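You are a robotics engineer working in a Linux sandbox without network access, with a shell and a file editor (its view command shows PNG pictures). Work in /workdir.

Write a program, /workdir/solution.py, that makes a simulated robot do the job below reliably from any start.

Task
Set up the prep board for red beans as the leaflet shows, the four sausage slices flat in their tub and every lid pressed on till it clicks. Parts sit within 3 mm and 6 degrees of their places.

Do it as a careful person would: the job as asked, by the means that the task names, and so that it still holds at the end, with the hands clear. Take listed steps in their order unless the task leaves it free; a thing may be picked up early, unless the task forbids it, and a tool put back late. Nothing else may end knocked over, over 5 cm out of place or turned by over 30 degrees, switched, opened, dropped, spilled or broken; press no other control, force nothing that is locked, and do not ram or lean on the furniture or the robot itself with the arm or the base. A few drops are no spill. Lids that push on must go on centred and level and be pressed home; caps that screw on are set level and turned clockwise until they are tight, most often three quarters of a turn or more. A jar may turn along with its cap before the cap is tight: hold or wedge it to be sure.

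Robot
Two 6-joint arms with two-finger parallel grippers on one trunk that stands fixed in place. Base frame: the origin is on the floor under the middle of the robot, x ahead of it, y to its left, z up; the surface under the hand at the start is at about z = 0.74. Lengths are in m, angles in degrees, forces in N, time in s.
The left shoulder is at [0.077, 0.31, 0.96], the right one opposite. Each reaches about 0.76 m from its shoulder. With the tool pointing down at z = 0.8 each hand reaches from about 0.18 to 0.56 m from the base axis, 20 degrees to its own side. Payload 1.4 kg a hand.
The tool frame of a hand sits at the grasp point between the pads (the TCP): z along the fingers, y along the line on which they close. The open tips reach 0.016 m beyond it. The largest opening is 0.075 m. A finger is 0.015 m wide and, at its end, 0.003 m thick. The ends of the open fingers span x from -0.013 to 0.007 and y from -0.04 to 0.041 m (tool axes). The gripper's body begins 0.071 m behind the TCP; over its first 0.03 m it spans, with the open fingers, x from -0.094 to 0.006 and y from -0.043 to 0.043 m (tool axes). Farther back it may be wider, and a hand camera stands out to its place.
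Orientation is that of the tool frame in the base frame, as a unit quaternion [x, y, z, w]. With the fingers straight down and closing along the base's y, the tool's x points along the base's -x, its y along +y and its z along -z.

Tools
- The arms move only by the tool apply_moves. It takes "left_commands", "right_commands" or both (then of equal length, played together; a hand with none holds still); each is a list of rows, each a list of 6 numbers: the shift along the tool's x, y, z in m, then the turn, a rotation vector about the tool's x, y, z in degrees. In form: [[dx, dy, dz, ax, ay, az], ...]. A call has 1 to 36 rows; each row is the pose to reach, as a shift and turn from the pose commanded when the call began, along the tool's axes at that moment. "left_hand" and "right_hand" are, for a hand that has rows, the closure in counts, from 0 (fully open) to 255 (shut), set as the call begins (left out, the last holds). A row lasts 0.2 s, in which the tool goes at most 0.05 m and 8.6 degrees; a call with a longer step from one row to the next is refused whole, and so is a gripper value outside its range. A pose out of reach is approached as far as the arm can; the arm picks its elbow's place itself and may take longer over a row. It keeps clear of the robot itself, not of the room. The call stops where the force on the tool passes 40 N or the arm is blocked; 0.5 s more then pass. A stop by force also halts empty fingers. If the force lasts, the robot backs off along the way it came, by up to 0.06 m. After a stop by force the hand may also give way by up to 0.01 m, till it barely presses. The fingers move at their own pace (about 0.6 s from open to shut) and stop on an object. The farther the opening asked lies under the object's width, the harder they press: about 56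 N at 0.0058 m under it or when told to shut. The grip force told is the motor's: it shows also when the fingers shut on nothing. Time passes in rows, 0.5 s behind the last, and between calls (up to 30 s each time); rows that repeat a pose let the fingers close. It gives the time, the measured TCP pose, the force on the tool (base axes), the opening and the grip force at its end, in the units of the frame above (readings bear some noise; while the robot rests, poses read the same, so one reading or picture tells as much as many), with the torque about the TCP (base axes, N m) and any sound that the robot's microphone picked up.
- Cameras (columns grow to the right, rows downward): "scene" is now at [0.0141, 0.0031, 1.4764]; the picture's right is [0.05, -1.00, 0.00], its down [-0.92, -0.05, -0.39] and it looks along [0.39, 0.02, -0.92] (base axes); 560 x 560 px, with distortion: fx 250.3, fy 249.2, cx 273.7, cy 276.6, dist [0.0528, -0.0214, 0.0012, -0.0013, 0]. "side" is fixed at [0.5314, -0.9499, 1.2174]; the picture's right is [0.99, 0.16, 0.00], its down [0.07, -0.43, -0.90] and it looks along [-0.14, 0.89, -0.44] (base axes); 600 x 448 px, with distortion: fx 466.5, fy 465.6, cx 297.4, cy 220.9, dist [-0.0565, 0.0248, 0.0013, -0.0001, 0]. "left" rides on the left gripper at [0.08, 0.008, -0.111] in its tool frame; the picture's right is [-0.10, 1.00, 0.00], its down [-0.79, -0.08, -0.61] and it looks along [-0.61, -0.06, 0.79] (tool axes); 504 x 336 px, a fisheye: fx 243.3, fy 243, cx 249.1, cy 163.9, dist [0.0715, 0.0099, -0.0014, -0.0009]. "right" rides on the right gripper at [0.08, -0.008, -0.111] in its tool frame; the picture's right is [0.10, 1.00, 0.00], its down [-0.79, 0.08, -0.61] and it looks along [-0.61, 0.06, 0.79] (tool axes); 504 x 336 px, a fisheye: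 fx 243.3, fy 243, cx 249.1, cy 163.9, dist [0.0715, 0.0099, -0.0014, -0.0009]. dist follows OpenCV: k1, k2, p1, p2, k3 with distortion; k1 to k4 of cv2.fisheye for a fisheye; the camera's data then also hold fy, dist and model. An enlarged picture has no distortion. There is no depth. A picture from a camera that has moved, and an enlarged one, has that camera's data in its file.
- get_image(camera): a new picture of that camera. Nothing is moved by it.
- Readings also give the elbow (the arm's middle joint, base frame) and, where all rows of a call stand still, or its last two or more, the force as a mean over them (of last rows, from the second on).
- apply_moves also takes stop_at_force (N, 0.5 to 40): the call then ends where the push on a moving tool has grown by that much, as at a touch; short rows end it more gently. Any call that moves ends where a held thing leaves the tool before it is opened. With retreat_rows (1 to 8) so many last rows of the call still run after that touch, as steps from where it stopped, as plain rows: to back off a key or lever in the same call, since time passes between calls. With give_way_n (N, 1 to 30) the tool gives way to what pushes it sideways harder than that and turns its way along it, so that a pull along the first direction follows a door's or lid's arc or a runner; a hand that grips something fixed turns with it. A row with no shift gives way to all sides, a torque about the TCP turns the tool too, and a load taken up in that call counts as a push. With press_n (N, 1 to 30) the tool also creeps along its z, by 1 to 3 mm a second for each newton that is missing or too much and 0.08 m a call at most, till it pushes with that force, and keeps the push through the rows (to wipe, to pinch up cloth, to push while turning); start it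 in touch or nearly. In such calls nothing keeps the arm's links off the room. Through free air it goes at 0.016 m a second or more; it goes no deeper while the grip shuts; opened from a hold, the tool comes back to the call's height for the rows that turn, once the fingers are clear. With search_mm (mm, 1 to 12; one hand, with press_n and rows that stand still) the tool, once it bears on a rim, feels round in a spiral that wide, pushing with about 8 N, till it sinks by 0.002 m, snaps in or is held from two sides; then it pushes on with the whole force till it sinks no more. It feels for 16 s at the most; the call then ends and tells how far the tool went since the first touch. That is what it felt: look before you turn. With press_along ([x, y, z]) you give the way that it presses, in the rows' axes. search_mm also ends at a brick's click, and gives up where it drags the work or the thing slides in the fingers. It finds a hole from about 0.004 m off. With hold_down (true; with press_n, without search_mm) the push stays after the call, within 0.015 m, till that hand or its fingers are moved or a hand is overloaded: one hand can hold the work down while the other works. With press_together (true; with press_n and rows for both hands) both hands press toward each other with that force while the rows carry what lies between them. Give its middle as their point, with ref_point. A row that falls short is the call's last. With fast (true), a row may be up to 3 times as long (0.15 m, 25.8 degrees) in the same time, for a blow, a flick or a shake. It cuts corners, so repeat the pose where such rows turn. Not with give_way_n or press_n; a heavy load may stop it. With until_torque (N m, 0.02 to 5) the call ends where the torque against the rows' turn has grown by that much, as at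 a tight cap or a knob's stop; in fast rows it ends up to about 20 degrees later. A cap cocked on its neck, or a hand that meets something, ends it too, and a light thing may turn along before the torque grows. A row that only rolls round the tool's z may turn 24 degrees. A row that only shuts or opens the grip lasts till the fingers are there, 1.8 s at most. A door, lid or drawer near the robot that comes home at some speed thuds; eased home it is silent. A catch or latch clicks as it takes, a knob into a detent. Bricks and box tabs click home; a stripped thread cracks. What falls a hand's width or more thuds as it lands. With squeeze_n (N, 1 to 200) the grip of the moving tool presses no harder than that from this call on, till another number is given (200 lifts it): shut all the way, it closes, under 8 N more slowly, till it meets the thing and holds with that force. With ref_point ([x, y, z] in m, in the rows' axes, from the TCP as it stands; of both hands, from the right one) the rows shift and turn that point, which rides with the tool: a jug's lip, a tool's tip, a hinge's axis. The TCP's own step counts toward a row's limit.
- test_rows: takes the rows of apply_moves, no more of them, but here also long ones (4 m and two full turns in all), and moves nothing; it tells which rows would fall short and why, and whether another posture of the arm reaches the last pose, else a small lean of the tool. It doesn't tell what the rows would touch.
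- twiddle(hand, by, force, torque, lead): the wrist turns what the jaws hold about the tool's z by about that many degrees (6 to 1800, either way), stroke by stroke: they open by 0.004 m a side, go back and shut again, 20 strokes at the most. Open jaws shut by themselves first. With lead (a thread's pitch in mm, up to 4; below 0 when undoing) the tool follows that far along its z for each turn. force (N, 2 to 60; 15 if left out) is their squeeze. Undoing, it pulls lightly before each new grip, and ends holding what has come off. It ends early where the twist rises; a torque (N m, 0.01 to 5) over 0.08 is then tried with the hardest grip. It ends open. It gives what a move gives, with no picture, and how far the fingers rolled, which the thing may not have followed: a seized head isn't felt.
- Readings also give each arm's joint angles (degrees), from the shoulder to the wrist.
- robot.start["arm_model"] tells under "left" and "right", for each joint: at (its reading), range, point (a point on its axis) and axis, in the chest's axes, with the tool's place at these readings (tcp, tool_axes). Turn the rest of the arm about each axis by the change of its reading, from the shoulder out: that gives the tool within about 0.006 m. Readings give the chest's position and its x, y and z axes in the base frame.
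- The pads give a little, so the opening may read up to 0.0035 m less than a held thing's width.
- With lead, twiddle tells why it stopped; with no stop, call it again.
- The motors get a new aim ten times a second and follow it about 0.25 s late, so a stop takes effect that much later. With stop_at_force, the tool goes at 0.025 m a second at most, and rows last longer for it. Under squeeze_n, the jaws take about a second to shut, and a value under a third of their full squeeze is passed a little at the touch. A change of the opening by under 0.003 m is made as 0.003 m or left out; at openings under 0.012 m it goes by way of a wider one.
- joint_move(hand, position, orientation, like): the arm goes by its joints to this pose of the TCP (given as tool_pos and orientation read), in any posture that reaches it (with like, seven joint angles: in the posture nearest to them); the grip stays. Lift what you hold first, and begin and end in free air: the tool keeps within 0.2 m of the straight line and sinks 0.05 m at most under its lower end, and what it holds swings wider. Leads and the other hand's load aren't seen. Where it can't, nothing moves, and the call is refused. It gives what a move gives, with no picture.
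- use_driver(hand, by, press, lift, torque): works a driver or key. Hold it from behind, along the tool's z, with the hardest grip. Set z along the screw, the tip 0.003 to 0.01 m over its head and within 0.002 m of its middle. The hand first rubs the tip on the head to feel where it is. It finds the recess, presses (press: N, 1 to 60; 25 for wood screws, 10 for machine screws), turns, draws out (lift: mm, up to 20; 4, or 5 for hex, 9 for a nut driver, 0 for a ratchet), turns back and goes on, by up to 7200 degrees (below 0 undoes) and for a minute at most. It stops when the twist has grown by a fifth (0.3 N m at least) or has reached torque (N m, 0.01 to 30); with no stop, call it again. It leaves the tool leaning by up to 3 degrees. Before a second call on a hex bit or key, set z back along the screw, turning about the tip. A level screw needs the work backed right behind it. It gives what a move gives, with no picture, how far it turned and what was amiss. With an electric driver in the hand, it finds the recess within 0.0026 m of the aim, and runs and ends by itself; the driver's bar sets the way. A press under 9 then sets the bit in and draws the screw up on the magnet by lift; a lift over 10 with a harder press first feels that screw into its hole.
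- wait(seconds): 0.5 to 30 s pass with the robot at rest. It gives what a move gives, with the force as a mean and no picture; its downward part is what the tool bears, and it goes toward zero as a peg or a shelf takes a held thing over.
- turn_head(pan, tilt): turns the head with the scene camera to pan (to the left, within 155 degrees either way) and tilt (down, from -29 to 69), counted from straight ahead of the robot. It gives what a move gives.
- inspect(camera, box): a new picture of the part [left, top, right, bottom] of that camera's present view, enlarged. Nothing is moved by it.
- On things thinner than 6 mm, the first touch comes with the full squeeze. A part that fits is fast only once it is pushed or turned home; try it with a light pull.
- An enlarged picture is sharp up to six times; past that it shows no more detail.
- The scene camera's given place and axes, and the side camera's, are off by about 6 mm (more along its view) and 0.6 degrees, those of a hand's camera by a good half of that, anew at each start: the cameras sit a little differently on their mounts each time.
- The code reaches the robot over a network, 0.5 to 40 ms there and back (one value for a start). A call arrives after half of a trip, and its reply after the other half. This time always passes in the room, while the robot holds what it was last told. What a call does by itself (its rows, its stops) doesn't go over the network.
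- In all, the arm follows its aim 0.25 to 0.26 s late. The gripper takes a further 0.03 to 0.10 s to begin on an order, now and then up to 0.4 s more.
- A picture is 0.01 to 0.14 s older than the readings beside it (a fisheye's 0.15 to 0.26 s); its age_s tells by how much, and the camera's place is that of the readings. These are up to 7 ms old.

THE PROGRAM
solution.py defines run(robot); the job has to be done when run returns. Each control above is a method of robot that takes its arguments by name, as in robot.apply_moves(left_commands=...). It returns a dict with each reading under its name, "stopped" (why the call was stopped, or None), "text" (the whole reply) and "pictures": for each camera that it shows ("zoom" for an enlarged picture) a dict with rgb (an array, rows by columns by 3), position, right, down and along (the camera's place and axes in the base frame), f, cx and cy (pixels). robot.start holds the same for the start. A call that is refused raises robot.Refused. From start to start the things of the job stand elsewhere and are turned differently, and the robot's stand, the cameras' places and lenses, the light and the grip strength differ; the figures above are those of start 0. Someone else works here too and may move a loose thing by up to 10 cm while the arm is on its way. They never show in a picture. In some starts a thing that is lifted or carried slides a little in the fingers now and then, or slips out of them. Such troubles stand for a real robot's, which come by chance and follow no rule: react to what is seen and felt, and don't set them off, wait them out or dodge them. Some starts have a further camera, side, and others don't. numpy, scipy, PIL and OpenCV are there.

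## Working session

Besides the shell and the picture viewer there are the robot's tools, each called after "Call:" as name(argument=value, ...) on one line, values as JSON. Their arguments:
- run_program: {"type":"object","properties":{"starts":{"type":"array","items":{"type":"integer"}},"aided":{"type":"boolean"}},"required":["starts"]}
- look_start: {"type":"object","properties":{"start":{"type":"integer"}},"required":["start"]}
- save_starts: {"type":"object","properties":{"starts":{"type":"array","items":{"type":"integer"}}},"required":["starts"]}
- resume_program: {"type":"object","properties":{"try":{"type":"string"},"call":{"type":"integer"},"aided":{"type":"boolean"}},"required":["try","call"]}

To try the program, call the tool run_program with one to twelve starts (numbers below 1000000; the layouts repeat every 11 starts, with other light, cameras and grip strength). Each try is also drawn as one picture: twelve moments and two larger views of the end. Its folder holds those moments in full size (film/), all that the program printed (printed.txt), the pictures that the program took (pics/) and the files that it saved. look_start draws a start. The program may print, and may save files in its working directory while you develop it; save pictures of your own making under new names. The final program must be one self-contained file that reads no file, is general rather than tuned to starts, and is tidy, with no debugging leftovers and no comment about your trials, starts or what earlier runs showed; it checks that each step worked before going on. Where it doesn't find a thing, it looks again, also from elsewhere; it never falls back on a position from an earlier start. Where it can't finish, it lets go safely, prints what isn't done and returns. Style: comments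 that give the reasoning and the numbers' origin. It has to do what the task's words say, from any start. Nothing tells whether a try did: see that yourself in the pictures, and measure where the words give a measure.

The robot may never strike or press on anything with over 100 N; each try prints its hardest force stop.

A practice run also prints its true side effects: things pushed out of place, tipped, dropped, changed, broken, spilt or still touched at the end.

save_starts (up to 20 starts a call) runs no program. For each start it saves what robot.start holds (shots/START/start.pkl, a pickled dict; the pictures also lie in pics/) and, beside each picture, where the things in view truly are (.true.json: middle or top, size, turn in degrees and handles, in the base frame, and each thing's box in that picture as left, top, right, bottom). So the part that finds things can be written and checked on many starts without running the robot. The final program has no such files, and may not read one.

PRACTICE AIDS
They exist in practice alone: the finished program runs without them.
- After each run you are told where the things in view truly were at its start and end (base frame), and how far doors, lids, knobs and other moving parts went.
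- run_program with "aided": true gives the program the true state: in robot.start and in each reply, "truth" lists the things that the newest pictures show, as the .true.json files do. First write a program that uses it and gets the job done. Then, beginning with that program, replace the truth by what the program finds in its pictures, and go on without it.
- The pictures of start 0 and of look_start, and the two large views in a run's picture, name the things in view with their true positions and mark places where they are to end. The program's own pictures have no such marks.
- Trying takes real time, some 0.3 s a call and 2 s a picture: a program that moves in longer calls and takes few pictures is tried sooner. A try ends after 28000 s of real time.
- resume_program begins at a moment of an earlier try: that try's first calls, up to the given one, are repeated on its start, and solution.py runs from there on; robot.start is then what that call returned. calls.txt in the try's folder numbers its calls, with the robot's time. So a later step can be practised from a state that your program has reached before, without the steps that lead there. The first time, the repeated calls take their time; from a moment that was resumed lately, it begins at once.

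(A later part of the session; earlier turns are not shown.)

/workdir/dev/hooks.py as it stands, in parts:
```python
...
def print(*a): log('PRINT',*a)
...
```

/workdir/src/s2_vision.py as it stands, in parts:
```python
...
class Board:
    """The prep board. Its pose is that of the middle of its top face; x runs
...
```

Call:
run_program(starts=[40001,40002,40003,40004,40005,40006,40007,40008,40009,40010,40011])

```text
start 40001: the program ran to its end; ended at 1327 s after 630 calls; force stops 0; side effects: none; picture: runs/063_start40001/film.png
truly, at the start (base frame, m): prep board middle [0.453, 0.022, 0.751], turned 37.0 degrees; celery tub middle [0.663, 0.318, 0.77], turned 38.0 degrees; pepper tub middle [0.561, 0.249, 0.77], turned -141.0 degrees; onion tub middle [0.538, 0.357, 0.77], turned -160.0 degrees; sausage tub middle [0.472, 0.272, 0.77], turned -167.0 degrees; cajun seasoning jar middle [0.398, 0.339, 0.768], turned 22.0 degrees; black pepper jar middle [0.446, 0.475, 0.768], turned 69.0 degrees; bouillon jar middle [0.742, 0.253, 0.768], turned 134.0 degrees; thyme jar middle [0.368, 0.256, 0.768], turned -134.0 degrees; thick sausage slice middle [0.612, -0.199, 0.746], turned 172.0 degrees; thick sausage slice middle [0.518, -0.42, 0.746], turned -110.0 degrees; thick sausage slice middle [0.51, -0.263, 0.751], turned 134.0 degrees; thick sausage slice middle [0.298, -0.292, 0.746], turned 102.0 degrees; tub lid middle [0.692, -0.366, 0.747], turned -21.0 degrees; tub lid middle [0.527, -0.546, 0.747], turned 9.0 degrees; tub lid middle [0.419, -0.481, 0.747], turned 50.0 degrees
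truly, at the end (base frame, m): prep board middle [0.453, 0.022, 0.751], turned 37.0 degrees; celery tub middle [0.331, -0.015, 0.778], turned -12.0 degrees; pepper tub middle [0.395, 0.032, 0.778], turned 129.0 degrees; onion tub middle [0.46, 0.08, 0.778], turned 140.0 degrees; sausage tub middle [0.523, 0.127, 0.778], turned -167.0 degrees; cajun seasoning jar middle [0.377, -0.079, 0.776], turned 38.0 degrees; black pepper jar middle [0.443, -0.03, 0.776], turned 35.0 degrees; bouillon jar middle [0.505, 0.018, 0.776], turned 39.0 degrees; thyme jar middle [0.57, 0.064, 0.776], turned 37.0 degrees; thick sausage slice middle [0.521, 0.127, 0.771], turned -38.0 degrees; thick sausage slice middle [0.523, 0.128, 0.783], turned 61.0 degrees; thick sausage slice middle [0.524, 0.127, 0.796], turned -166.0 degrees; thick sausage slice middle [0.524, 0.125, 0.758], turned 143.0 degrees; tub lid middle [0.331, -0.015, 0.807], turned 28.0 degrees; tub lid middle [0.395, 0.032, 0.807], turned 79.0 degrees; tub lid middle [0.46, 0.08, 0.807], turned 120.0 degrees
Trouble: the sausage slice is not where it was.

start 40002: the program ran to its end; ended at 1031 s after 504 calls; force stops 0; side effects: none; picture: runs/063_start40002/film.png
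truly, at the start (base frame, m): prep board middle [0.516, -0.118, 0.751], turned -89.0 degrees; celery tub middle [0.595, 0.295, 0.77], turned -165.0 degrees; pepper tub middle [0.412, 0.343, 0.77], turned -20.0 degrees; onion tub middle [0.505, 0.123, 0.77], turned -128.0 degrees; sausage tub middle [0.367, 0.144, 0.77], turned 83.0 degrees; cajun seasoning jar middle [0.682, 0.12, 0.768], turned 19.0 degrees; black pepper jar middle [0.727, 0.255, 0.768], turned 12.0 degrees; bouillon jar middle [0.64, -0.052, 0.768], turned 109.0 degrees; thyme jar middle [0.356, 0.034, 0.768], turned -19.0 degrees; thick sausage slice middle [0.364, -0.515, 0.746], turned 147.0 degrees; thick sausage slice middle [0.314, -0.176, 0.746], turned -150.0 degrees; thick sausage slice middle [0.601, -0.327, 0.746], turned -169.0 degrees; thick sausage slice middle [0.255, -0.303, 0.746], turned -113.0 degrees; tub lid middle [0.332, -0.254, 0.747], turned 10.0 degrees; tub lid middle [0.613, -0.468, 0.747], turned 44.0 degrees; tub lid middle [0.482, -0.523, 0.747], turned 89.0 degrees
truly, at the end (base frame, m): prep board middle [0.516, -0.118, 0.751], turned -89.0 degrees; celery tub middle [0.557, 0.004, 0.778], turned 145.0 degrees; pepper tub middle [0.559, -0.077, 0.778], turned -70.0 degrees; onion tub middle [0.56, -0.156, 0.778], turned -128.0 degrees; sausage tub middle [0.56, -0.237, 0.778], turned 33.0 degrees; cajun seasoning jar middle [0.478, 0.003, 0.776], turned -89.0 degrees; black pepper jar middle [0.479, -0.078, 0.776], turned -90.0 degrees; bouillon jar middle [0.482, -0.158, 0.776], turned -90.0 degrees; thyme jar middle [0.482, -0.239, 0.776], turned -89.0 degrees; thick sausage slice middle [0.56, -0.237, 0.758], turned -173.0 degrees; thick sausage slice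 middle [0.559, -0.237, 0.783], turned 151.0 degrees; thick sausage slice middle [0.559, -0.237, 0.771], turned -118.0 degrees; thick sausage slice middle [0.56, -0.237, 0.796], turned 68.0 degrees; tub lid middle [0.557, 0.004, 0.807], turned -20.0 degrees; tub lid middle [0.559, -0.077, 0.807], turned 133.0 degrees; tub lid middle [0.56, -0.156, 0.807], turned 179.0 degrees

start 40003: the program ran to its end; ended at 1088 s after 545 calls; force stops 0; side effects: none; picture: runs/063_start40003/film.png
truly, at the start (base frame, m): prep board middle [0.438, 0.044, 0.751], turned -172.0 degrees; celery tub middle [0.696, 0.233, 0.77], turned -139.0 degrees; pepper tub middle [0.4, 0.33, 0.77], turned 59.0 degrees; onion tub middle [0.563, -0.146, 0.77], turned 4.0 degrees; sausage tub middle [0.634, 0.423, 0.77], turned -8.0 degrees; cajun seasoning jar middle [0.382, 0.194, 0.768], turned 164.0 degrees; black pepper jar middle [0.615, 0.208, 0.768], turned 22.0 degrees; bouillon jar middle [0.565, 0.351, 0.768], turned 18.0 degrees; thyme jar middle [0.531, 0.21, 0.768], turned -24.0 degrees; thick sausage slice middle [0.523, -0.488, 0.746], turned 78.0 degrees; thick sausage slice middle [0.29, -0.276, 0.746], turned -121.0 degrees; thick sausage slice middle [0.442, -0.305, 0.75], turned -135.0 degrees; thick sausage slice middle [0.431, -0.125, 0.746], turned 170.0 degrees; tub lid middle [0.644, -0.267, 0.747], turned -14.0 degrees; tub lid middle [0.751, -0.373, 0.747], turned -35.0 degrees; tub lid middle [0.387, -0.481, 0.747], turned 43.0 degrees
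truly, at the end (base frame, m): prep board middle [0.438, 0.044, 0.751], turned -172.0 degrees; celery tub middle [0.563, 0.019, 0.778], turned -158.0 degrees; pepper tub middle [0.484, 0.008, 0.778], turned 49.0 degrees; onion tub middle [0.404, -0.002, 0.778], turned 15.0 degrees; sausage tub middle [0.325, -0.014, 0.778], turned -67.0 degrees; cajun seasoning jar middle [0.551, 0.095, 0.776], turned -172.0 degrees; black pepper jar middle [0.472, 0.085, 0.776], turned -172.0 degrees; bouillon jar middle [0.393, 0.075, 0.776], turned -173.0 degrees; thyme jar middle [0.315, 0.065, 0.776], turned -173.0 degrees; thick sausage slice middle [0.324, -0.013, 0.758], turned 128.0 degrees; thick sausage slice middle [0.325, -0.015, 0.783], turned -161.0 degrees; thick sausage slice middle [0.325, -0.014, 0.796], turned -85.0 degrees; thick sausage slice middle [0.326, -0.013, 0.771], turned -180.0 degrees; tub lid middle [0.563, 0.019, 0.807], turned 16.0 degrees; tub lid middle [0.484, 0.008, 0.807], turned 5.0 degrees; tub lid middle [0.404, -0.002, 0.807], turned 83.0 degrees
Trouble: the red lid is not where it was.
The label of the yellow jar is askew.

start 40004: the program ran to its end; ended at 1046 s after 505 calls; force stops 0; side effects: none; picture: runs/063_start40004/film.png
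truly, at the start (base frame, m): prep board middle [0.448, 0.09, 0.751], turned 175.0 degrees; celery tub middle [0.784, 0.444, 0.77], turned -166.0 degrees; pepper tub middle [0.677, 0.241, 0.77], turned 61.0 degrees; onion tub middle [0.392, 0.373, 0.77], turned 46.0 degrees; sausage tub middle [0.458, 0.511, 0.77], turned -140.0 degrees; cajun seasoning jar middle [0.643, 0.602, 0.768], turned 180.0 degrees; black pepper jar middle [0.468, 0.242, 0.768], turned 80.0 degrees; bouillon jar middle [0.396, 0.593, 0.768], turned -67.0 degrees; thyme jar middle [0.667, 0.096, 0.768], turned -63.0 degrees; thick sausage slice middle [0.562, -0.411, 0.746], turned 172.0 degrees; thick sausage slice middle [0.536, -0.166, 0.75], turned 131.0 degrees; thick sausage slice middle [0.667, 0.026, 0.746], turned 44.0 degrees; thick sausage slice middle [0.417, -0.253, 0.746], turned 114.0 degrees; tub lid middle [0.707, -0.073, 0.747], turned 36.0 degrees; tub lid middle [0.687, -0.379, 0.747], turned -133.0 degrees; tub lid middle [0.531, -0.308, 0.747], turned 60.0 degrees
truly, at the end (base frame, m): prep board middle [0.448, 0.09, 0.751], turned 175.0 degrees; celery tub middle [0.565, 0.038, 0.778], turned -146.0 degrees; pepper tub middle [0.484, 0.046, 0.778], turned 41.0 degrees; onion tub middle [0.406, 0.052, 0.778], turned 36.0 degrees; sausage tub middle [0.326, 0.059, 0.778], turned -160.0 degrees; cajun seasoning jar middle [0.572, 0.115, 0.776], turned 175.0 degrees; black pepper jar middle [0.491, 0.122, 0.776], turned 174.0 degrees; bouillon jar middle [0.412, 0.131, 0.776], turned 175.0 degrees; thyme jar middle [0.331, 0.137, 0.776], turned 173.0 degrees; thick sausage slice middle [0.327, 0.059, 0.758], turned -138.0 degrees; thick sausage slice middle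 [0.326, 0.06, 0.796], turned 162.0 degrees; thick sausage slice middle [0.327, 0.06, 0.783], turned -6.0 degrees; thick sausage slice middle [0.327, 0.061, 0.771], turned 104.0 degrees; tub lid middle [0.565, 0.038, 0.807], turned 35.0 degrees; tub lid middle [0.484, 0.046, 0.807], turned -112.0 degrees; tub lid middle [0.406, 0.052, 0.807], turned 60.0 degrees

start 40005: the program ran to its end; ended at 1109 s after 536 calls; force stops 0; side effects: none; picture: runs/063_start40005/film.png
truly, at the start (base frame, m): prep board middle [0.514, -0.135, 0.751], turned -94.0 degrees; celery tub middle [0.582, 0.08, 0.77], turned 179.0 degrees; pepper tub middle [0.521, 0.341, 0.77], turned -35.0 degrees; onion tub middle [0.353, 0.129, 0.77], turned -142.0 degrees; sausage tub middle [0.469, 0.117, 0.77], turned 102.0 degrees; cajun seasoning jar middle [0.32, 0.236, 0.768], turned 97.0 degrees; black pepper jar middle [0.558, 0.16, 0.768], turned -146.0 degrees; bouillon jar middle [0.667, 0.222, 0.768], turned -5.0 degrees; thyme jar middle [0.508, 0.254, 0.768], turned -37.0 degrees; thick sausage slice middle [0.747, -0.425, 0.746], turned -60.0 degrees; thick sausage slice middle [0.332, -0.344, 0.746], turned 25.0 degrees; thick sausage slice middle [0.435, -0.531, 0.746], turned 90.0 degrees; thick sausage slice middle [0.358, -0.003, 0.746], turned -89.0 degrees; tub lid middle [0.611, -0.369, 0.747], turned -88.0 degrees; tub lid middle [0.497, -0.652, 0.747], turned 45.0 degrees; tub lid middle [0.608, -0.65, 0.747], turned 83.0 degrees
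truly, at the end (base frame, m): prep board middle [0.514, -0.135, 0.751], turned -94.0 degrees; celery tub middle [0.564, -0.018, 0.778], turned 178.0 degrees; pepper tub middle [0.56, -0.099, 0.778], turned -95.0 degrees; onion tub middle [0.554, -0.178, 0.778], turned -152.0 degrees; sausage tub middle [0.548, -0.258, 0.778], turned 102.0 degrees; cajun seasoning jar middle [0.487, -0.014, 0.776], turned -95.0 degrees; black pepper jar middle [0.48, -0.092, 0.776], turned -95.0 degrees; bouillon jar middle [0.476, -0.172, 0.776], turned -94.0 degrees; thyme jar middle [0.47, -0.253, 0.776], turned -93.0 degrees; thick sausage slice middle [0.55, -0.258, 0.783], turned -40.0 degrees; thick sausage slice middle [0.548, -0.258, 0.796], turned 44.0 degrees; thick sausage slice middle [0.548, -0.259, 0.758], turned 120.0 degrees; thick sausage slice middle [0.545, -0.259, 0.771], turned -151.0 degrees; tub lid middle [0.564, -0.018, 0.807], turned -38.0 degrees; tub lid middle [0.56, -0.099, 0.807], turned 135.0 degrees; tub lid middle [0.554, -0.178, 0.807], turned 173.0 degrees
Not done: slice 2 lies flat in its tub, but 3.5 mm off its axis.

start 40006: the program ran to its end; ended at 1078 s after 522 calls; force stops 0; side effects: none; picture: runs/063_start40006/film.png
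truly, at the start (base frame, m): prep board middle [0.509, 0.085, 0.751], turned -88.0 degrees; celery tub middle [0.7, 0.426, 0.77], turned 104.0 degrees; pepper tub middle [0.361, 0.311, 0.77], turned -113.0 degrees; onion tub middle [0.65, 0.196, 0.77], turned -100.0 degrees; sausage tub middle [0.593, 0.529, 0.77], turned -93.0 degrees; cajun seasoning jar middle [0.726, 0.521, 0.768], turned -44.0 degrees; black pepper jar middle [0.499, 0.333, 0.768], turned 87.0 degrees; bouillon jar middle [0.606, 0.375, 0.768], turned -6.0 degrees; thyme jar middle [0.494, 0.497, 0.768], turned 91.0 degrees; thick sausage slice middle [0.496, -0.301, 0.746], turned 7.0 degrees; thick sausage slice middle [0.366, 0.076, 0.746], turned -150.0 degrees; thick sausage slice middle [0.419, -0.144, 0.746], turned -47.0 degrees; thick sausage slice middle [0.294, 0.109, 0.746], turned -83.0 degrees; tub lid middle [0.657, -0.123, 0.747], turned 29.0 degrees; tub lid middle [0.642, -0.389, 0.747], turned -145.0 degrees; tub lid middle [0.38, -0.378, 0.747], turned -17.0 degrees
truly, at the end (base frame, m): prep board middle [0.509, 0.085, 0.751], turned -88.0 degrees; celery tub middle [0.547, 0.207, 0.778], turned 63.0 degrees; pepper tub middle [0.551, 0.127, 0.778], turned -173.0 degrees; onion tub middle [0.553, 0.047, 0.778], turned -150.0 degrees; sausage tub middle [0.556, -0.033, 0.778], turned -173.0 degrees; cajun seasoning jar middle [0.47, 0.204, 0.776], turned -89.0 degrees; black pepper jar middle [0.472, 0.125, 0.776], turned -87.0 degrees; bouillon jar middle [0.475, 0.045, 0.776], turned -87.0 degrees; thyme jar middle [0.478, -0.035, 0.776], turned -88.0 degrees; thick sausage slice middle [0.556, -0.033, 0.758], turned 107.0 degrees; thick sausage slice middle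 [0.557, -0.033, 0.771], turned -145.0 degrees; thick sausage slice middle [0.556, -0.033, 0.783], turned 3.0 degrees; thick sausage slice middle [0.556, -0.033, 0.796], turned -122.0 degrees; tub lid middle [0.547, 0.207, 0.807], turned 60.0 degrees; tub lid middle [0.551, 0.127, 0.807], turned -84.0 degrees; tub lid middle [0.553, 0.047, 0.807], turned 73.0 degrees
Trouble: the left hand stopped in row 8 (left hand): the held thing left the tool.

start 40007: the program ran to its end; ended at 1071 s after 516 calls; force stops 0; side effects: none; picture: runs/063_start40007/film.png
truly, at the start (base frame, m): prep board middle [0.515, 0.129, 0.751], turned -91.0 degrees; celery tub middle [0.547, 0.467, 0.77], turned -88.0 degrees; pepper tub middle [0.704, 0.358, 0.77], turned -99.0 degrees; onion tub middle [0.661, 0.087, 0.77], turned 171.0 degrees; sausage tub middle [0.665, 0.484, 0.77], turned 124.0 degrees; cajun seasoning jar middle [0.539, 0.341, 0.768], turned 148.0 degrees; black pepper jar middle [0.362, 0.289, 0.768], turned -154.0 degrees; bouillon jar middle [0.407, 0.439, 0.768], turned 152.0 degrees; thyme jar middle [0.666, 0.206, 0.768], turned 4.0 degrees; thick sausage slice middle [0.356, -0.288, 0.746], turned 159.0 degrees; thick sausage slice middle [0.357, 0.043, 0.746], turned 145.0 degrees; thick sausage slice middle [0.657, -0.032, 0.746], turned -80.0 degrees; thick sausage slice middle [0.357, -0.212, 0.746], turned -132.0 degrees; tub lid middle [0.604, -0.127, 0.747], turned -92.0 degrees; tub lid middle [0.632, -0.434, 0.747], turned 105.0 degrees; tub lid middle [0.452, -0.359, 0.747], turned -108.0 degrees
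truly, at the end (base frame, m): prep board middle [0.515, 0.129, 0.751], turned -91.0 degrees; celery tub middle [0.56, 0.249, 0.778], turned -67.0 degrees; pepper tub middle [0.558, 0.169, 0.778], turned -138.0 degrees; onion tub middle [0.557, 0.088, 0.778], turned 141.0 degrees; sausage tub middle [0.555, 0.009, 0.778], turned 65.0 degrees; cajun seasoning jar middle [0.481, 0.249, 0.776], turned -91.0 degrees; black pepper jar middle [0.479, 0.169, 0.776], turned -91.0 degrees; bouillon jar middle [0.477, 0.09, 0.776], turned -91.0 degrees; thyme jar middle [0.476, 0.011, 0.776], turned -90.0 degrees; thick sausage slice middle [0.555, 0.01, 0.771], turned -121.0 degrees; thick sausage slice middle [0.555, 0.009, 0.758], turned 133.0 degrees; thick sausage slice middle [0.555, 0.009, 0.783], turned -60.0 degrees; thick sausage slice middle [0.555, 0.008, 0.796], turned -103.0 degrees; tub lid middle [0.56, 0.249, 0.807], turned 58.0 degrees; tub lid middle [0.558, 0.169, 0.807], turned 175.0 degrees; tub lid middle [0.557, 0.088, 0.807], turned -66.0 degrees

start 40008: the program ran to its end; ended at 1158 s after 534 calls; force stops 0; side effects: none; picture: runs/063_start40008/film.png
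truly, at the start (base frame, m): prep board middle [0.567, 0.129, 0.751], turned -90.0 degrees; celery tub middle [0.424, 0.383, 0.77], turned 139.0 degrees; pepper tub middle [0.387, 0.503, 0.77], turned 14.0 degrees; onion tub middle [0.686, 0.367, 0.77], turned -16.0 degrees; sausage tub middle [0.373, 0.243, 0.77], turned 48.0 degrees; cajun seasoning jar middle [0.47, 0.537, 0.768], turned 66.0 degrees; black pepper jar middle [0.503, 0.392, 0.768], turned 152.0 degrees; bouillon jar middle [0.5, 0.46, 0.768], turned -15.0 degrees; thyme jar middle [0.688, 0.041, 0.768], turned -123.0 degrees; thick sausage slice middle [0.337, 0.139, 0.746], turned 9.0 degrees; thick sausage slice middle [0.694, 0.161, 0.746], turned 26.0 degrees; thick sausage slice middle [0.356, -0.111, 0.746], turned 59.0 degrees; thick sausage slice middle [0.429, -0.405, 0.746], turned 142.0 degrees; tub lid middle [0.675, -0.1, 0.747], turned 106.0 degrees; tub lid middle [0.684, -0.248, 0.747], turned -145.0 degrees; tub lid middle [0.791, -0.363, 0.747], turned 68.0 degrees
truly, at the end (base frame, m): prep board middle [0.567, 0.129, 0.751], turned -90.0 degrees; celery tub middle [0.61, 0.249, 0.778], turned 129.0 degrees; pepper tub middle [0.61, 0.169, 0.778], turned -50.0 degrees; onion tub middle [0.61, 0.089, 0.778], turned -85.0 degrees; sausage tub middle [0.61, 0.009, 0.778], turned 58.0 degrees; cajun seasoning jar middle [0.531, 0.25, 0.776], turned -90.0 degrees; black pepper jar middle [0.531, 0.168, 0.776], turned -87.0 degrees; bouillon jar middle [0.531, 0.089, 0.776], turned -92.0 degrees; thyme jar middle [0.53, 0.009, 0.776], turned -93.0 degrees; thick sausage slice middle [0.61, 0.009, 0.758], turned 49.0 degrees; thick sausage slice middle [0.611, 0.01, 0.796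], turned 4.0 degrees; thick sausage slice middle [0.611, 0.009, 0.783], turned 90.0 degrees; thick sausage slice middle [0.61, 0.01, 0.771], turned -164.0 degrees; tub lid middle [0.61, 0.249, 0.807], turned -178.0 degrees; tub lid middle [0.61, 0.169, 0.807], turned -76.0 degrees; tub lid middle [0.61, 0.089, 0.807], turned 103.0 degrees

start 40009: the program ran to its end; ended at 1059 s after 511 calls; force stops 0; side effects: none; picture: runs/063_start40009/film.png
truly, at the start (base frame, m): prep board middle [0.431, -0.012, 0.751], turned -176.0 degrees; celery tub middle [0.343, 0.364, 0.77], turned 56.0 degrees; pepper tub middle [0.366, 0.14, 0.77], turned -16.0 degrees; onion tub middle [0.707, 0.389, 0.77], turned -75.0 degrees; sausage tub middle [0.49, 0.407, 0.77], turned -149.0 degrees; cajun seasoning jar middle [0.476, 0.198, 0.768], turned -157.0 degrees; black pepper jar middle [0.76, 0.238, 0.768], turned -154.0 degrees; bouillon jar middle [0.668, 0.069, 0.768], turned -45.0 degrees; thyme jar middle [0.639, 0.278, 0.768], turned -116.0 degrees; thick sausage slice middle [0.516, -0.517, 0.746], turned 40.0 degrees; thick sausage slice middle [0.664, -0.119, 0.746], turned 72.0 degrees; thick sausage slice middle [0.617, -0.29, 0.746], turned 154.0 degrees; thick sausage slice middle [0.304, -0.309, 0.746], turned 83.0 degrees; tub lid middle [0.563, -0.445, 0.747], turned 89.0 degrees; tub lid middle [0.735, -0.446, 0.747], turned -49.0 degrees; tub lid middle [0.393, -0.471, 0.747], turned 68.0 degrees
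truly, at the end (base frame, m): prep board middle [0.431, -0.012, 0.751], turned -176.0 degrees; celery tub middle [0.554, -0.045, 0.778], turned -43.0 degrees; pepper tub middle [0.474, -0.052, 0.778], turned -57.0 degrees; onion tub middle [0.394, -0.056, 0.778], turned -135.0 degrees; sausage tub middle [0.314, -0.062, 0.778], turned -168.0 degrees; cajun seasoning jar middle [0.547, 0.032, 0.776], turned -176.0 degrees; black pepper jar middle [0.468, 0.027, 0.776], turned -176.0 degrees; bouillon jar middle [0.388, 0.022, 0.776], turned -178.0 degrees; thyme jar middle [0.309, 0.017, 0.776], turned -173.0 degrees; thick sausage slice middle [0.314, -0.063, 0.758], turned 90.0 degrees; thick sausage slice middle [0.314, -0.063, 0.783], turned 102.0 degrees; thick sausage slice middle [0.315, -0.063, 0.796], turned -165.0 degrees; thick sausage slice middle [0.314, -0.062, 0.771], turned 64.0 degrees; tub lid middle [0.554, -0.045, 0.807], turned 129.0 degrees; tub lid middle [0.474, -0.052, 0.807], turned -19.0 degrees; tub lid middle [0.394, -0.056, 0.807], turned 108.0 degrees

start 40010: the program ran to its end; ended at 1211 s after 557 calls; force stops 0; side effects: none; picture: runs/063_start40010/film.png
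truly, at the start (base frame, m): prep board middle [0.449, -0.002, 0.751], turned 6.0 degrees; celery tub middle [0.694, 0.233, 0.77], turned 101.0 degrees; pepper tub middle [0.363, 0.323, 0.77], turned 133.0 degrees; onion tub middle [0.664, 0.383, 0.77], turned 155.0 degrees; sausage tub middle [0.462, 0.158, 0.77], turned -29.0 degrees; cajun seasoning jar middle [0.511, 0.308, 0.768], turned 41.0 degrees; black pepper jar middle [0.692, 0.145, 0.768], turned -93.0 degrees; bouillon jar middle [0.459, 0.495, 0.768], turned -171.0 degrees; thyme jar middle [0.364, 0.194, 0.768], turned 41.0 degrees; thick sausage slice middle [0.553, -0.261, 0.75], turned -85.0 degrees; thick sausage slice middle [0.585, -0.352, 0.746], turned -8.0 degrees; thick sausage slice middle [0.39, -0.283, 0.746], turned -80.0 degrees; thick sausage slice middle [0.673, -0.024, 0.746], turned -40.0 degrees; tub lid middle [0.674, -0.238, 0.747], turned 115.0 degrees; tub lid middle [0.751, -0.393, 0.747], turned 78.0 degrees; tub lid middle [0.444, -0.392, 0.747], turned 35.0 degrees
truly, at the end (base frame, m): prep board middle [0.449, -0.002, 0.751], turned 6.0 degrees; celery tub middle [0.325, 0.028, 0.778], turned 68.0 degrees; pepper tub middle [0.406, 0.036, 0.778], turned 130.0 degrees; onion tub middle [0.484, 0.044, 0.778], turned 134.0 degrees; sausage tub middle [0.565, 0.052, 0.778], turned -39.0 degrees; cajun seasoning jar middle [0.333, -0.05, 0.776], turned 9.0 degrees; black pepper jar middle [0.412, -0.042, 0.776], turned 6.0 degrees; bouillon jar middle [0.492, -0.034, 0.776], turned 6.0 degrees; thyme jar middle [0.571, -0.026, 0.776], turned 5.0 degrees; thick sausage slice middle [0.564, 0.05, 0.771], turned -56.0 degrees; thick sausage slice middle [0.564, 0.05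, 0.783], turned 52.0 degrees; thick sausage slice middle [0.565, 0.053, 0.758], turned -89.0 degrees; thick sausage slice middle [0.565, 0.053, 0.796], turned -10.0 degrees; tub lid middle [0.325, 0.028, 0.807], turned 145.0 degrees; tub lid middle [0.406, 0.036, 0.807], turned 110.0 degrees; tub lid middle [0.484, 0.044, 0.807], turned 64.0 degrees
Trouble: the right hand stopped in row 7 (right hand): the held thing left the tool.

start 40011: the program ran to its end; ended at 1206 s after 593 calls; force stops 0; side effects: none; picture: runs/063_start40011/film.png
truly, at the start (base frame, m): prep board middle [0.457, -0.002, 0.751], turned -6.0 degrees; celery tub middle [0.506, 0.371, 0.77], turned -66.0 degrees; pepper tub middle [0.375, 0.213, 0.77], turned 59.0 degrees; onion tub middle [0.615, 0.158, 0.77], turned -8.0 degrees; sausage tub middle [0.724, 0.371, 0.77], turned -94.0 degrees; cajun seasoning jar middle [0.527, 0.173, 0.768], turned -42.0 degrees; black pepper jar middle [0.512, 0.477, 0.768], turned 97.0 degrees; bouillon jar middle [0.292, 0.267, 0.768], turned -121.0 degrees; thyme jar middle [0.642, 0.364, 0.768], turned -57.0 degrees; thick sausage slice middle [0.464, -0.4, 0.746], turned 6.0 degrees; thick sausage slice middle [0.647, -0.153, 0.746], turned -140.0 degrees; thick sausage slice middle [0.384, -0.144, 0.746], turned 126.0 degrees; thick sausage slice middle [0.536, -0.244, 0.75], turned 87.0 degrees; tub lid middle [0.282, -0.265, 0.747], turned -134.0 degrees; tub lid middle [0.676, -0.396, 0.747], turned -102.0 degrees; tub lid middle [0.734, -0.506, 0.747], turned 86.0 degrees
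truly, at the end (base frame, m): prep board middle [0.457, -0.002, 0.751], turned -6.0 degrees; celery tub middle [0.341, 0.052, 0.778], turned -76.0 degrees; pepper tub middle [0.421, 0.044, 0.778], turned 68.0 degrees; onion tub middle [0.501, 0.037, 0.778], turned -30.0 degrees; sausage tub middle [0.581, 0.029, 0.778], turned -104.0 degrees; cajun seasoning jar middle [0.334, -0.025, 0.776], turned -2.0 degrees; black pepper jar middle [0.414, -0.033, 0.776], turned -5.0 degrees; bouillon jar middle [0.493, -0.041, 0.776], turned -5.0 degrees; thyme jar middle [0.573, -0.05, 0.776], turned -8.0 degrees; thick sausage slice middle [0.579, 0.027, 0.771], turned 48.0 degrees; thick sausage slice middle [0.581, 0.027, 0.783], turned -140.0 degrees; thick sausage slice middle [0.581, 0.028, 0.758], turned 166.0 degrees; thick sausage slice middle [0.58, 0.028, 0.796], turned 117.0 degrees; tub lid middle [0.341, 0.052, 0.807], turned 166.0 degrees; tub lid middle [0.421, 0.044, 0.807], turned -82.0 degrees; tub lid middle [0.501, 0.037, 0.807], turned 128.0 degrees
The label of the orange jar is askew.
```

```bash
cd /workdir; ls runs/063_start40001 runs/063_start40001/film; grep -n -i -E "def seat" -A14 src/s2_vision.py; for d in runs/063*; do echo "$d: $(cat $d/printed.txt | tr '\n' ' ')"; done; tail -3 runs/063_start40001/calls.txt | cut -c1-300
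```

```text
runs/063_start40001:
calls.txt
film
film.png
pics
printed.txt
solution.py

runs/063_start40001/film:
00_0s.png
01_58s.png
02_97s.png
03_162s.png
04_251s.png
05_394s.png
06_522s.png
07_689s.png
08_858s.png
09_1013s.png
10_1190s.png
11_1327s.png
315:    def seat(self, part):
316-        """The middle of the floor of the part's recess."""
317-        y, _, _, colours = self.ROWS[part.kind]
318-        return self.pose.world([self.COLUMNS[colours.index(part.colour)], y, -self.DEPTH])
319-
320-    def crossing(self, starts, directions, grow=0.0):
321-        low, high = slab(self.pose.local(starts), directions @ self.pose.R,
322-                         np.r_[-self.HALF, -self.THICKNESS] - grow, np.r_[self.HALF, 0] + grow)
323-        return low.max(1), high.min(1)
324-
325-    def edges(self, eye):
326-        e = self.pose.local(eye)
327-        parts = []
328-        corners = [np.r_[self.HALF * s, 0] for s in ((1, 1), (-1, 1), (-1, -1), (1, -1))]
329-        for a, b in zip(corners, corners[1:] + corners[:1]):
runs/063_start40001: Trouble: the sausage slice is not where it was. 
runs/063_start40002: 
runs/063_start40003: Trouble: the red lid is not where it was. The label of the yellow jar is askew. 
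runs/063_start40004: 
runs/063_start40005: Not done: slice 2 lies flat in its tub, but 3.5 mm off its axis. 
runs/063_start40006: Trouble: the left hand stopped in row 8 (left hand): the held thing left the tool. 
runs/063_start40007: 
runs/063_start40008: 
runs/063_start40009: 
runs/063_start40010: Trouble: the right hand stopped in row 7 (right hand): the held thing left the tool. 
runs/063_start40011: The label of the orange jar is askew. 
628 1327.2 s inspect
629 1327.3 s inspect
630 1327.3 s inspect
```

View /workdir/runs/063_start40005/film.png

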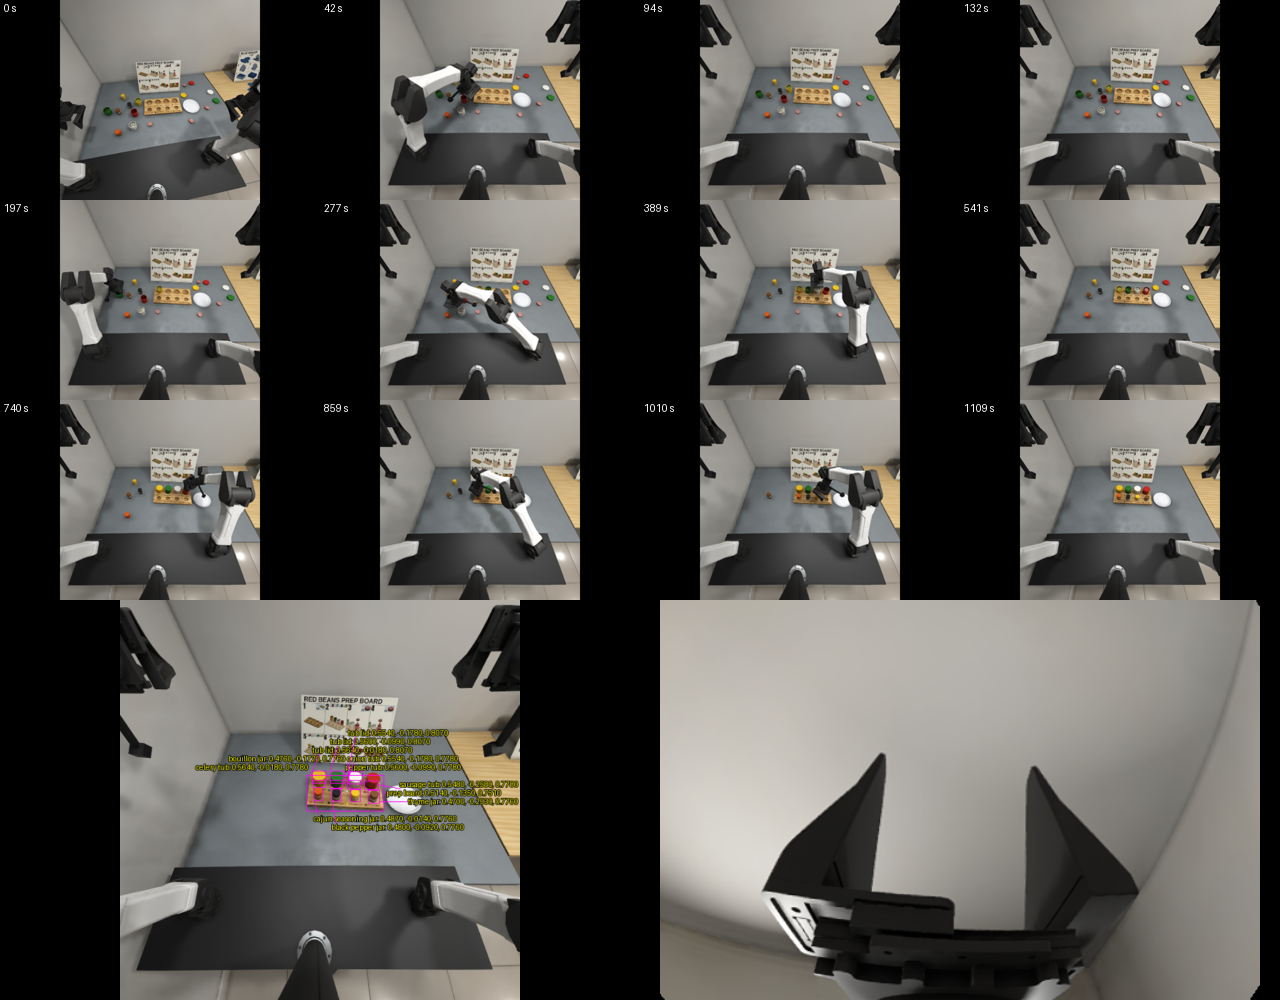

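```bash
cd /workdir/dev; grep -n -E "COLUMNS =|ROWS =" -A2 ../src/s2_vision.py; cat > m63.py <<'E'
import numpy as np,math
D={1:((453,22,37),[(331,-15),(395,32),(460,80),(523,127)],[(377,-79,38),(443,-30,35),(505,18,39),(570,64,37)],[(521,127),(523,128),(524,127),(524,125)]),
2:((516,-118,-89),[(557,4),(559,-77),(560,-156),(560,-237)],[(478,3,-89),(479,-78,-90),(482,-158,-90),(482,-239,-89)],[(560,-237),(559,-237),(559,-237),(560,-237)]),
3:((438,44,-172),[(563,19),(484,8),(404,-2),(325,-14)],[(551,95,-172),(472,85,-172),(393,75,-173),(315,65,-173)],[(324,-13),(325,-15),(325,-14),(326,-13)]),
4:((448,90,175),[(565,38),(484,46),(406,52),(326,59)],[(572,115,175),(491,122,174),(412,131,175),(331,137,173)],[(327,59),(326,60),(327,60),(327,61)]),
5:((514,-135,-94),[(564,-18),(560,-99),(554,-178),(548,-258)],[(487,-14,-95),(480,-92,-95),(476,-172,-94),(470,-253,-93)],[(550,-258),(548,-258),(548,-259),(545,-259)]),
6:((509,85,-88),[(547,207),(551,127),(553,47),(556,-33)],[(470,204,-89),(472,125,-87),(475,45,-87),(478,-35,-88)],[(556,-33),(557,-33),(556,-33),(556,-33)]),
7:((515,129,-91),[(560,249),(558,169),(557,88),(555,9)],[(481,249,-91),(479,169,-91),(477,90,-91),(476,11,-90)],[(555,10),(555,9),(555,9),(555,8)]),
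8:((567,129,-90),[(610,249),(610,169),(610,89),(610,9)],[(531,250,-90),(531,168,-87),(531,89,-92),(530,9,-93)],[(610,9),(611,10),(611,9),(610,10)]),
9:((431,-12,-176),[(554,-45),(474,-52),(394,-56),(314,-62)],[(547,32,-176),(468,27,-176),(388,22,-178),(309,17,-173)],[(314,-63),(314,-63),(315,-63),(314,-62)]),
10:((449,-2,6),[(325,28),(406,36),(484,44),(565,52)],[(333,-50,9),(412,-42,6),(492,-34,6),(571,-26,5)],[(564,50),(564,50),(565,53),(565,53)]),
11:((457,-2,-6),[(341,52),(421,44),(501,37),(581,29)],[(334,-25,-2),(414,-33,-5),(493,-41,-5),(573,-50,-8)],[(579,27),(581,27),(581,28),(580,28)])}
import sys; sys.path.insert(0,'..'); from final_063 import Board
for k,(b,t,j,s) in D.items():
    c,n=math.cos(math.radians(b[2])),math.sin(math.radians(b[2])); L=lambda P:(np.array(P)[:,:2]-b[:2])@np.array([[c,-n],[n,c]])
    seat=lambda kind:np.c_[np.array(Board.COLUMNS)*1e3,[Board.ROWS[kind][0]*1e3]*4]
    N=lambda v:np.hypot(*v.T).max()
    print(40000+k,'tubs %.1f jars %.1f yaw %d slices %.1f'%(N(L(t)-seat('tub')),N(L(j)-seat('jar')),max(abs((q[2]-b[2]+180)%360-180) for q in j),N(np.array(s)-t[3])))
E
python m63.py; python - <<'E'
import glob,cv2,numpy as np
T=[]
for d in sorted(glob.glob('/workdir/runs/063*')):
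    f=sorted(p for p in glob.glob(d+'/pics/*.png'))[-2]
    im=cv2.imread(f); im=cv2.resize(im,(480,int(480*im.shape[0]/im.shape[1])))
    c=np.zeros((400,480,3),np.uint8); h=min(400,im.shape[0]); c[:h]=im[:h]; cv2.putText(c,d[-5:],(5,25),0,.8,(0,0,255),2); T.append(c)
T.append(T[0]*0)
cv2.imwrite('end63.png',np.vstack([np.hstack(T[i:i+4]) for i in (0,4,8)]))
E
```

```text
295:    COLUMNS = (-0.12, -0.04, 0.04, 0.12)
296-    # Each row: its y, its recesses' radius, the y of its colour dots, the leaflet's colours.
297:    ROWS = {'tub': (0.042, 0.0278, -0.002, ('yellow', 'green', 'white', 'red')),
298-            'jar': (-0.036, 0.0188, -0.069, ('orange', 'black', 'yellow', 'brown'))}
299-    DOT_OFFSET, DOT_RADIUS = -0.0295, 0.006
40001 tubs 1.9 jars 1.8 yaw 2 slices 2.2
40002 tubs 1.8 jars 1.6 yaw 1 slices 1.0
40003 tubs 1.2 jars 2.2 yaw 1 slices 1.4
40004 tubs 1.5 jars 1.8 yaw 2 slices 2.2
40005 tubs 1.6 jars 1.3 yaw 1 slices 3.2
40006 tubs 1.5 jars 1.4 yaw 1 slices 1.0
40007 tubs 1.2 jars 1.6 yaw 1 slices 1.0
40008 tubs 1.0 jars 1.0 yaw 3 slices 1.4
40009 tubs 0.9 jars 1.5 yaw 3 slices 1.4
40010 tubs 1.2 jars 1.3 yaw 3 slices 2.2
40011 tubs 1.8 jars 1.0 yaw 4 slices 2.8
```

View /workdir/dev/end63.png

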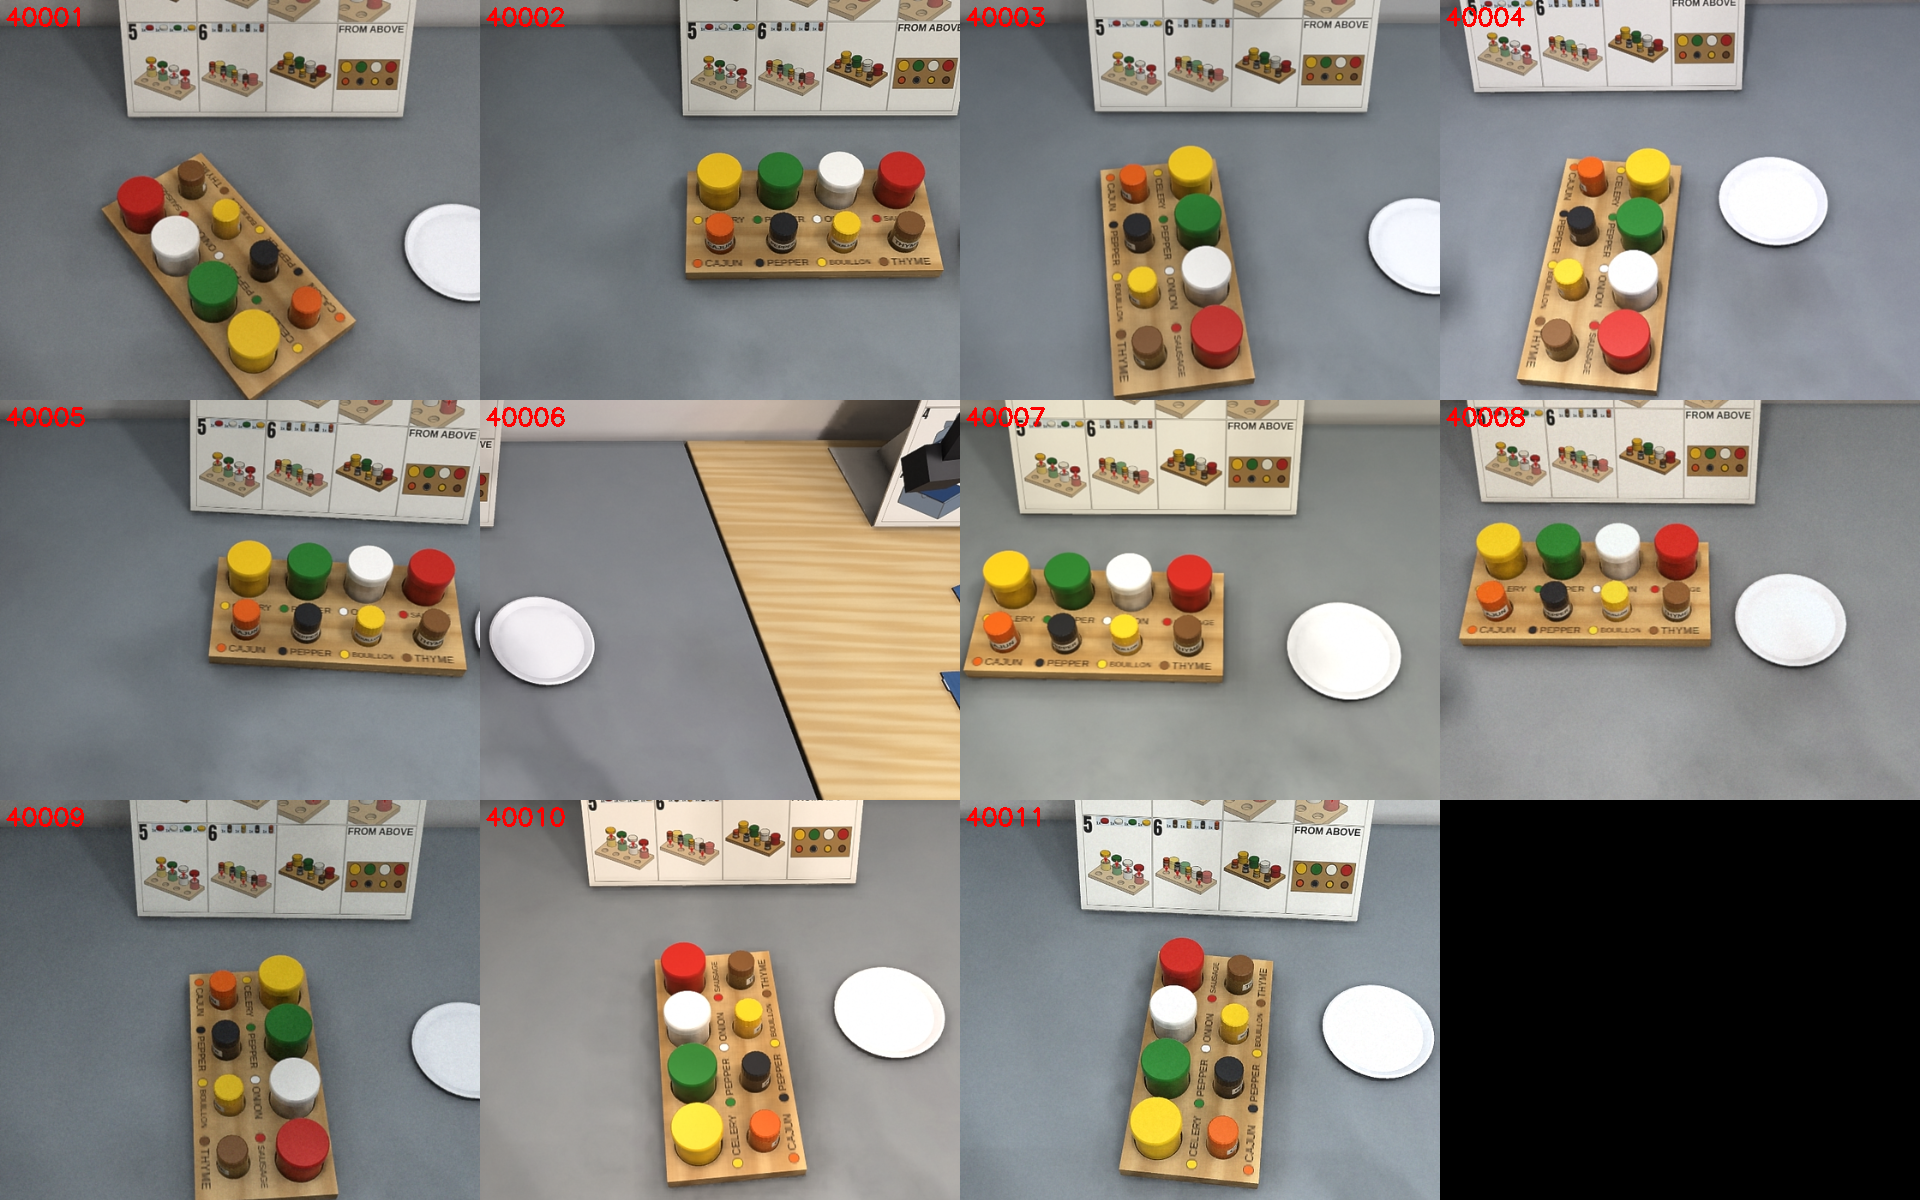

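```bash
cd /workdir; ls runs/063_start40006/pics | tail -12; for s in 40006 40010; do echo == $s; grep -n -i -E "left the tool|stopp" runs/063_start$s/calls.txt | head -5; done; head -5 runs/063_start40006/calls.txt; cmp solution.py dev/final_063.py && cmp solution.py runs/063_start40011/solution.py && echo "solution.py is the tried file"; grep -n -i -E "start [0-9]|trial|earlier run|debug|TODO" solution.py | head
```

```text
565_zoom.json
565_zoom.png
567_scene.json
567_scene.png
568_zoom.json
568_zoom.png
569_zoom.json
569_zoom.png
570_zoom.json
570_zoom.png
572_zoom.json
572_zoom.png
== 40006
== 40010
1 4.5 s apply_moves
2 9.5 s apply_moves
3 10.5 s turn_head
4 11.5 s wait
5 11.6 s get_image
solution.py is the tried file
2678:    def advance(self, todo):
2680:        for part in todo:
2686:        for part in (part for part in todo if part.pose is not None and not part.fallen):
2691:        part = todo[0]
2705:            todo = [part for part in parts
2707:            if todo:
2709:                return sorted(todo, key=lambda part: -min(bearing(side, scene.goal(part))[1] for side in SIDES))
2744:                todo = self.pending()
2745:                if not todo or todo[0].kind != step:
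2747:                    todo = self.pending()
```

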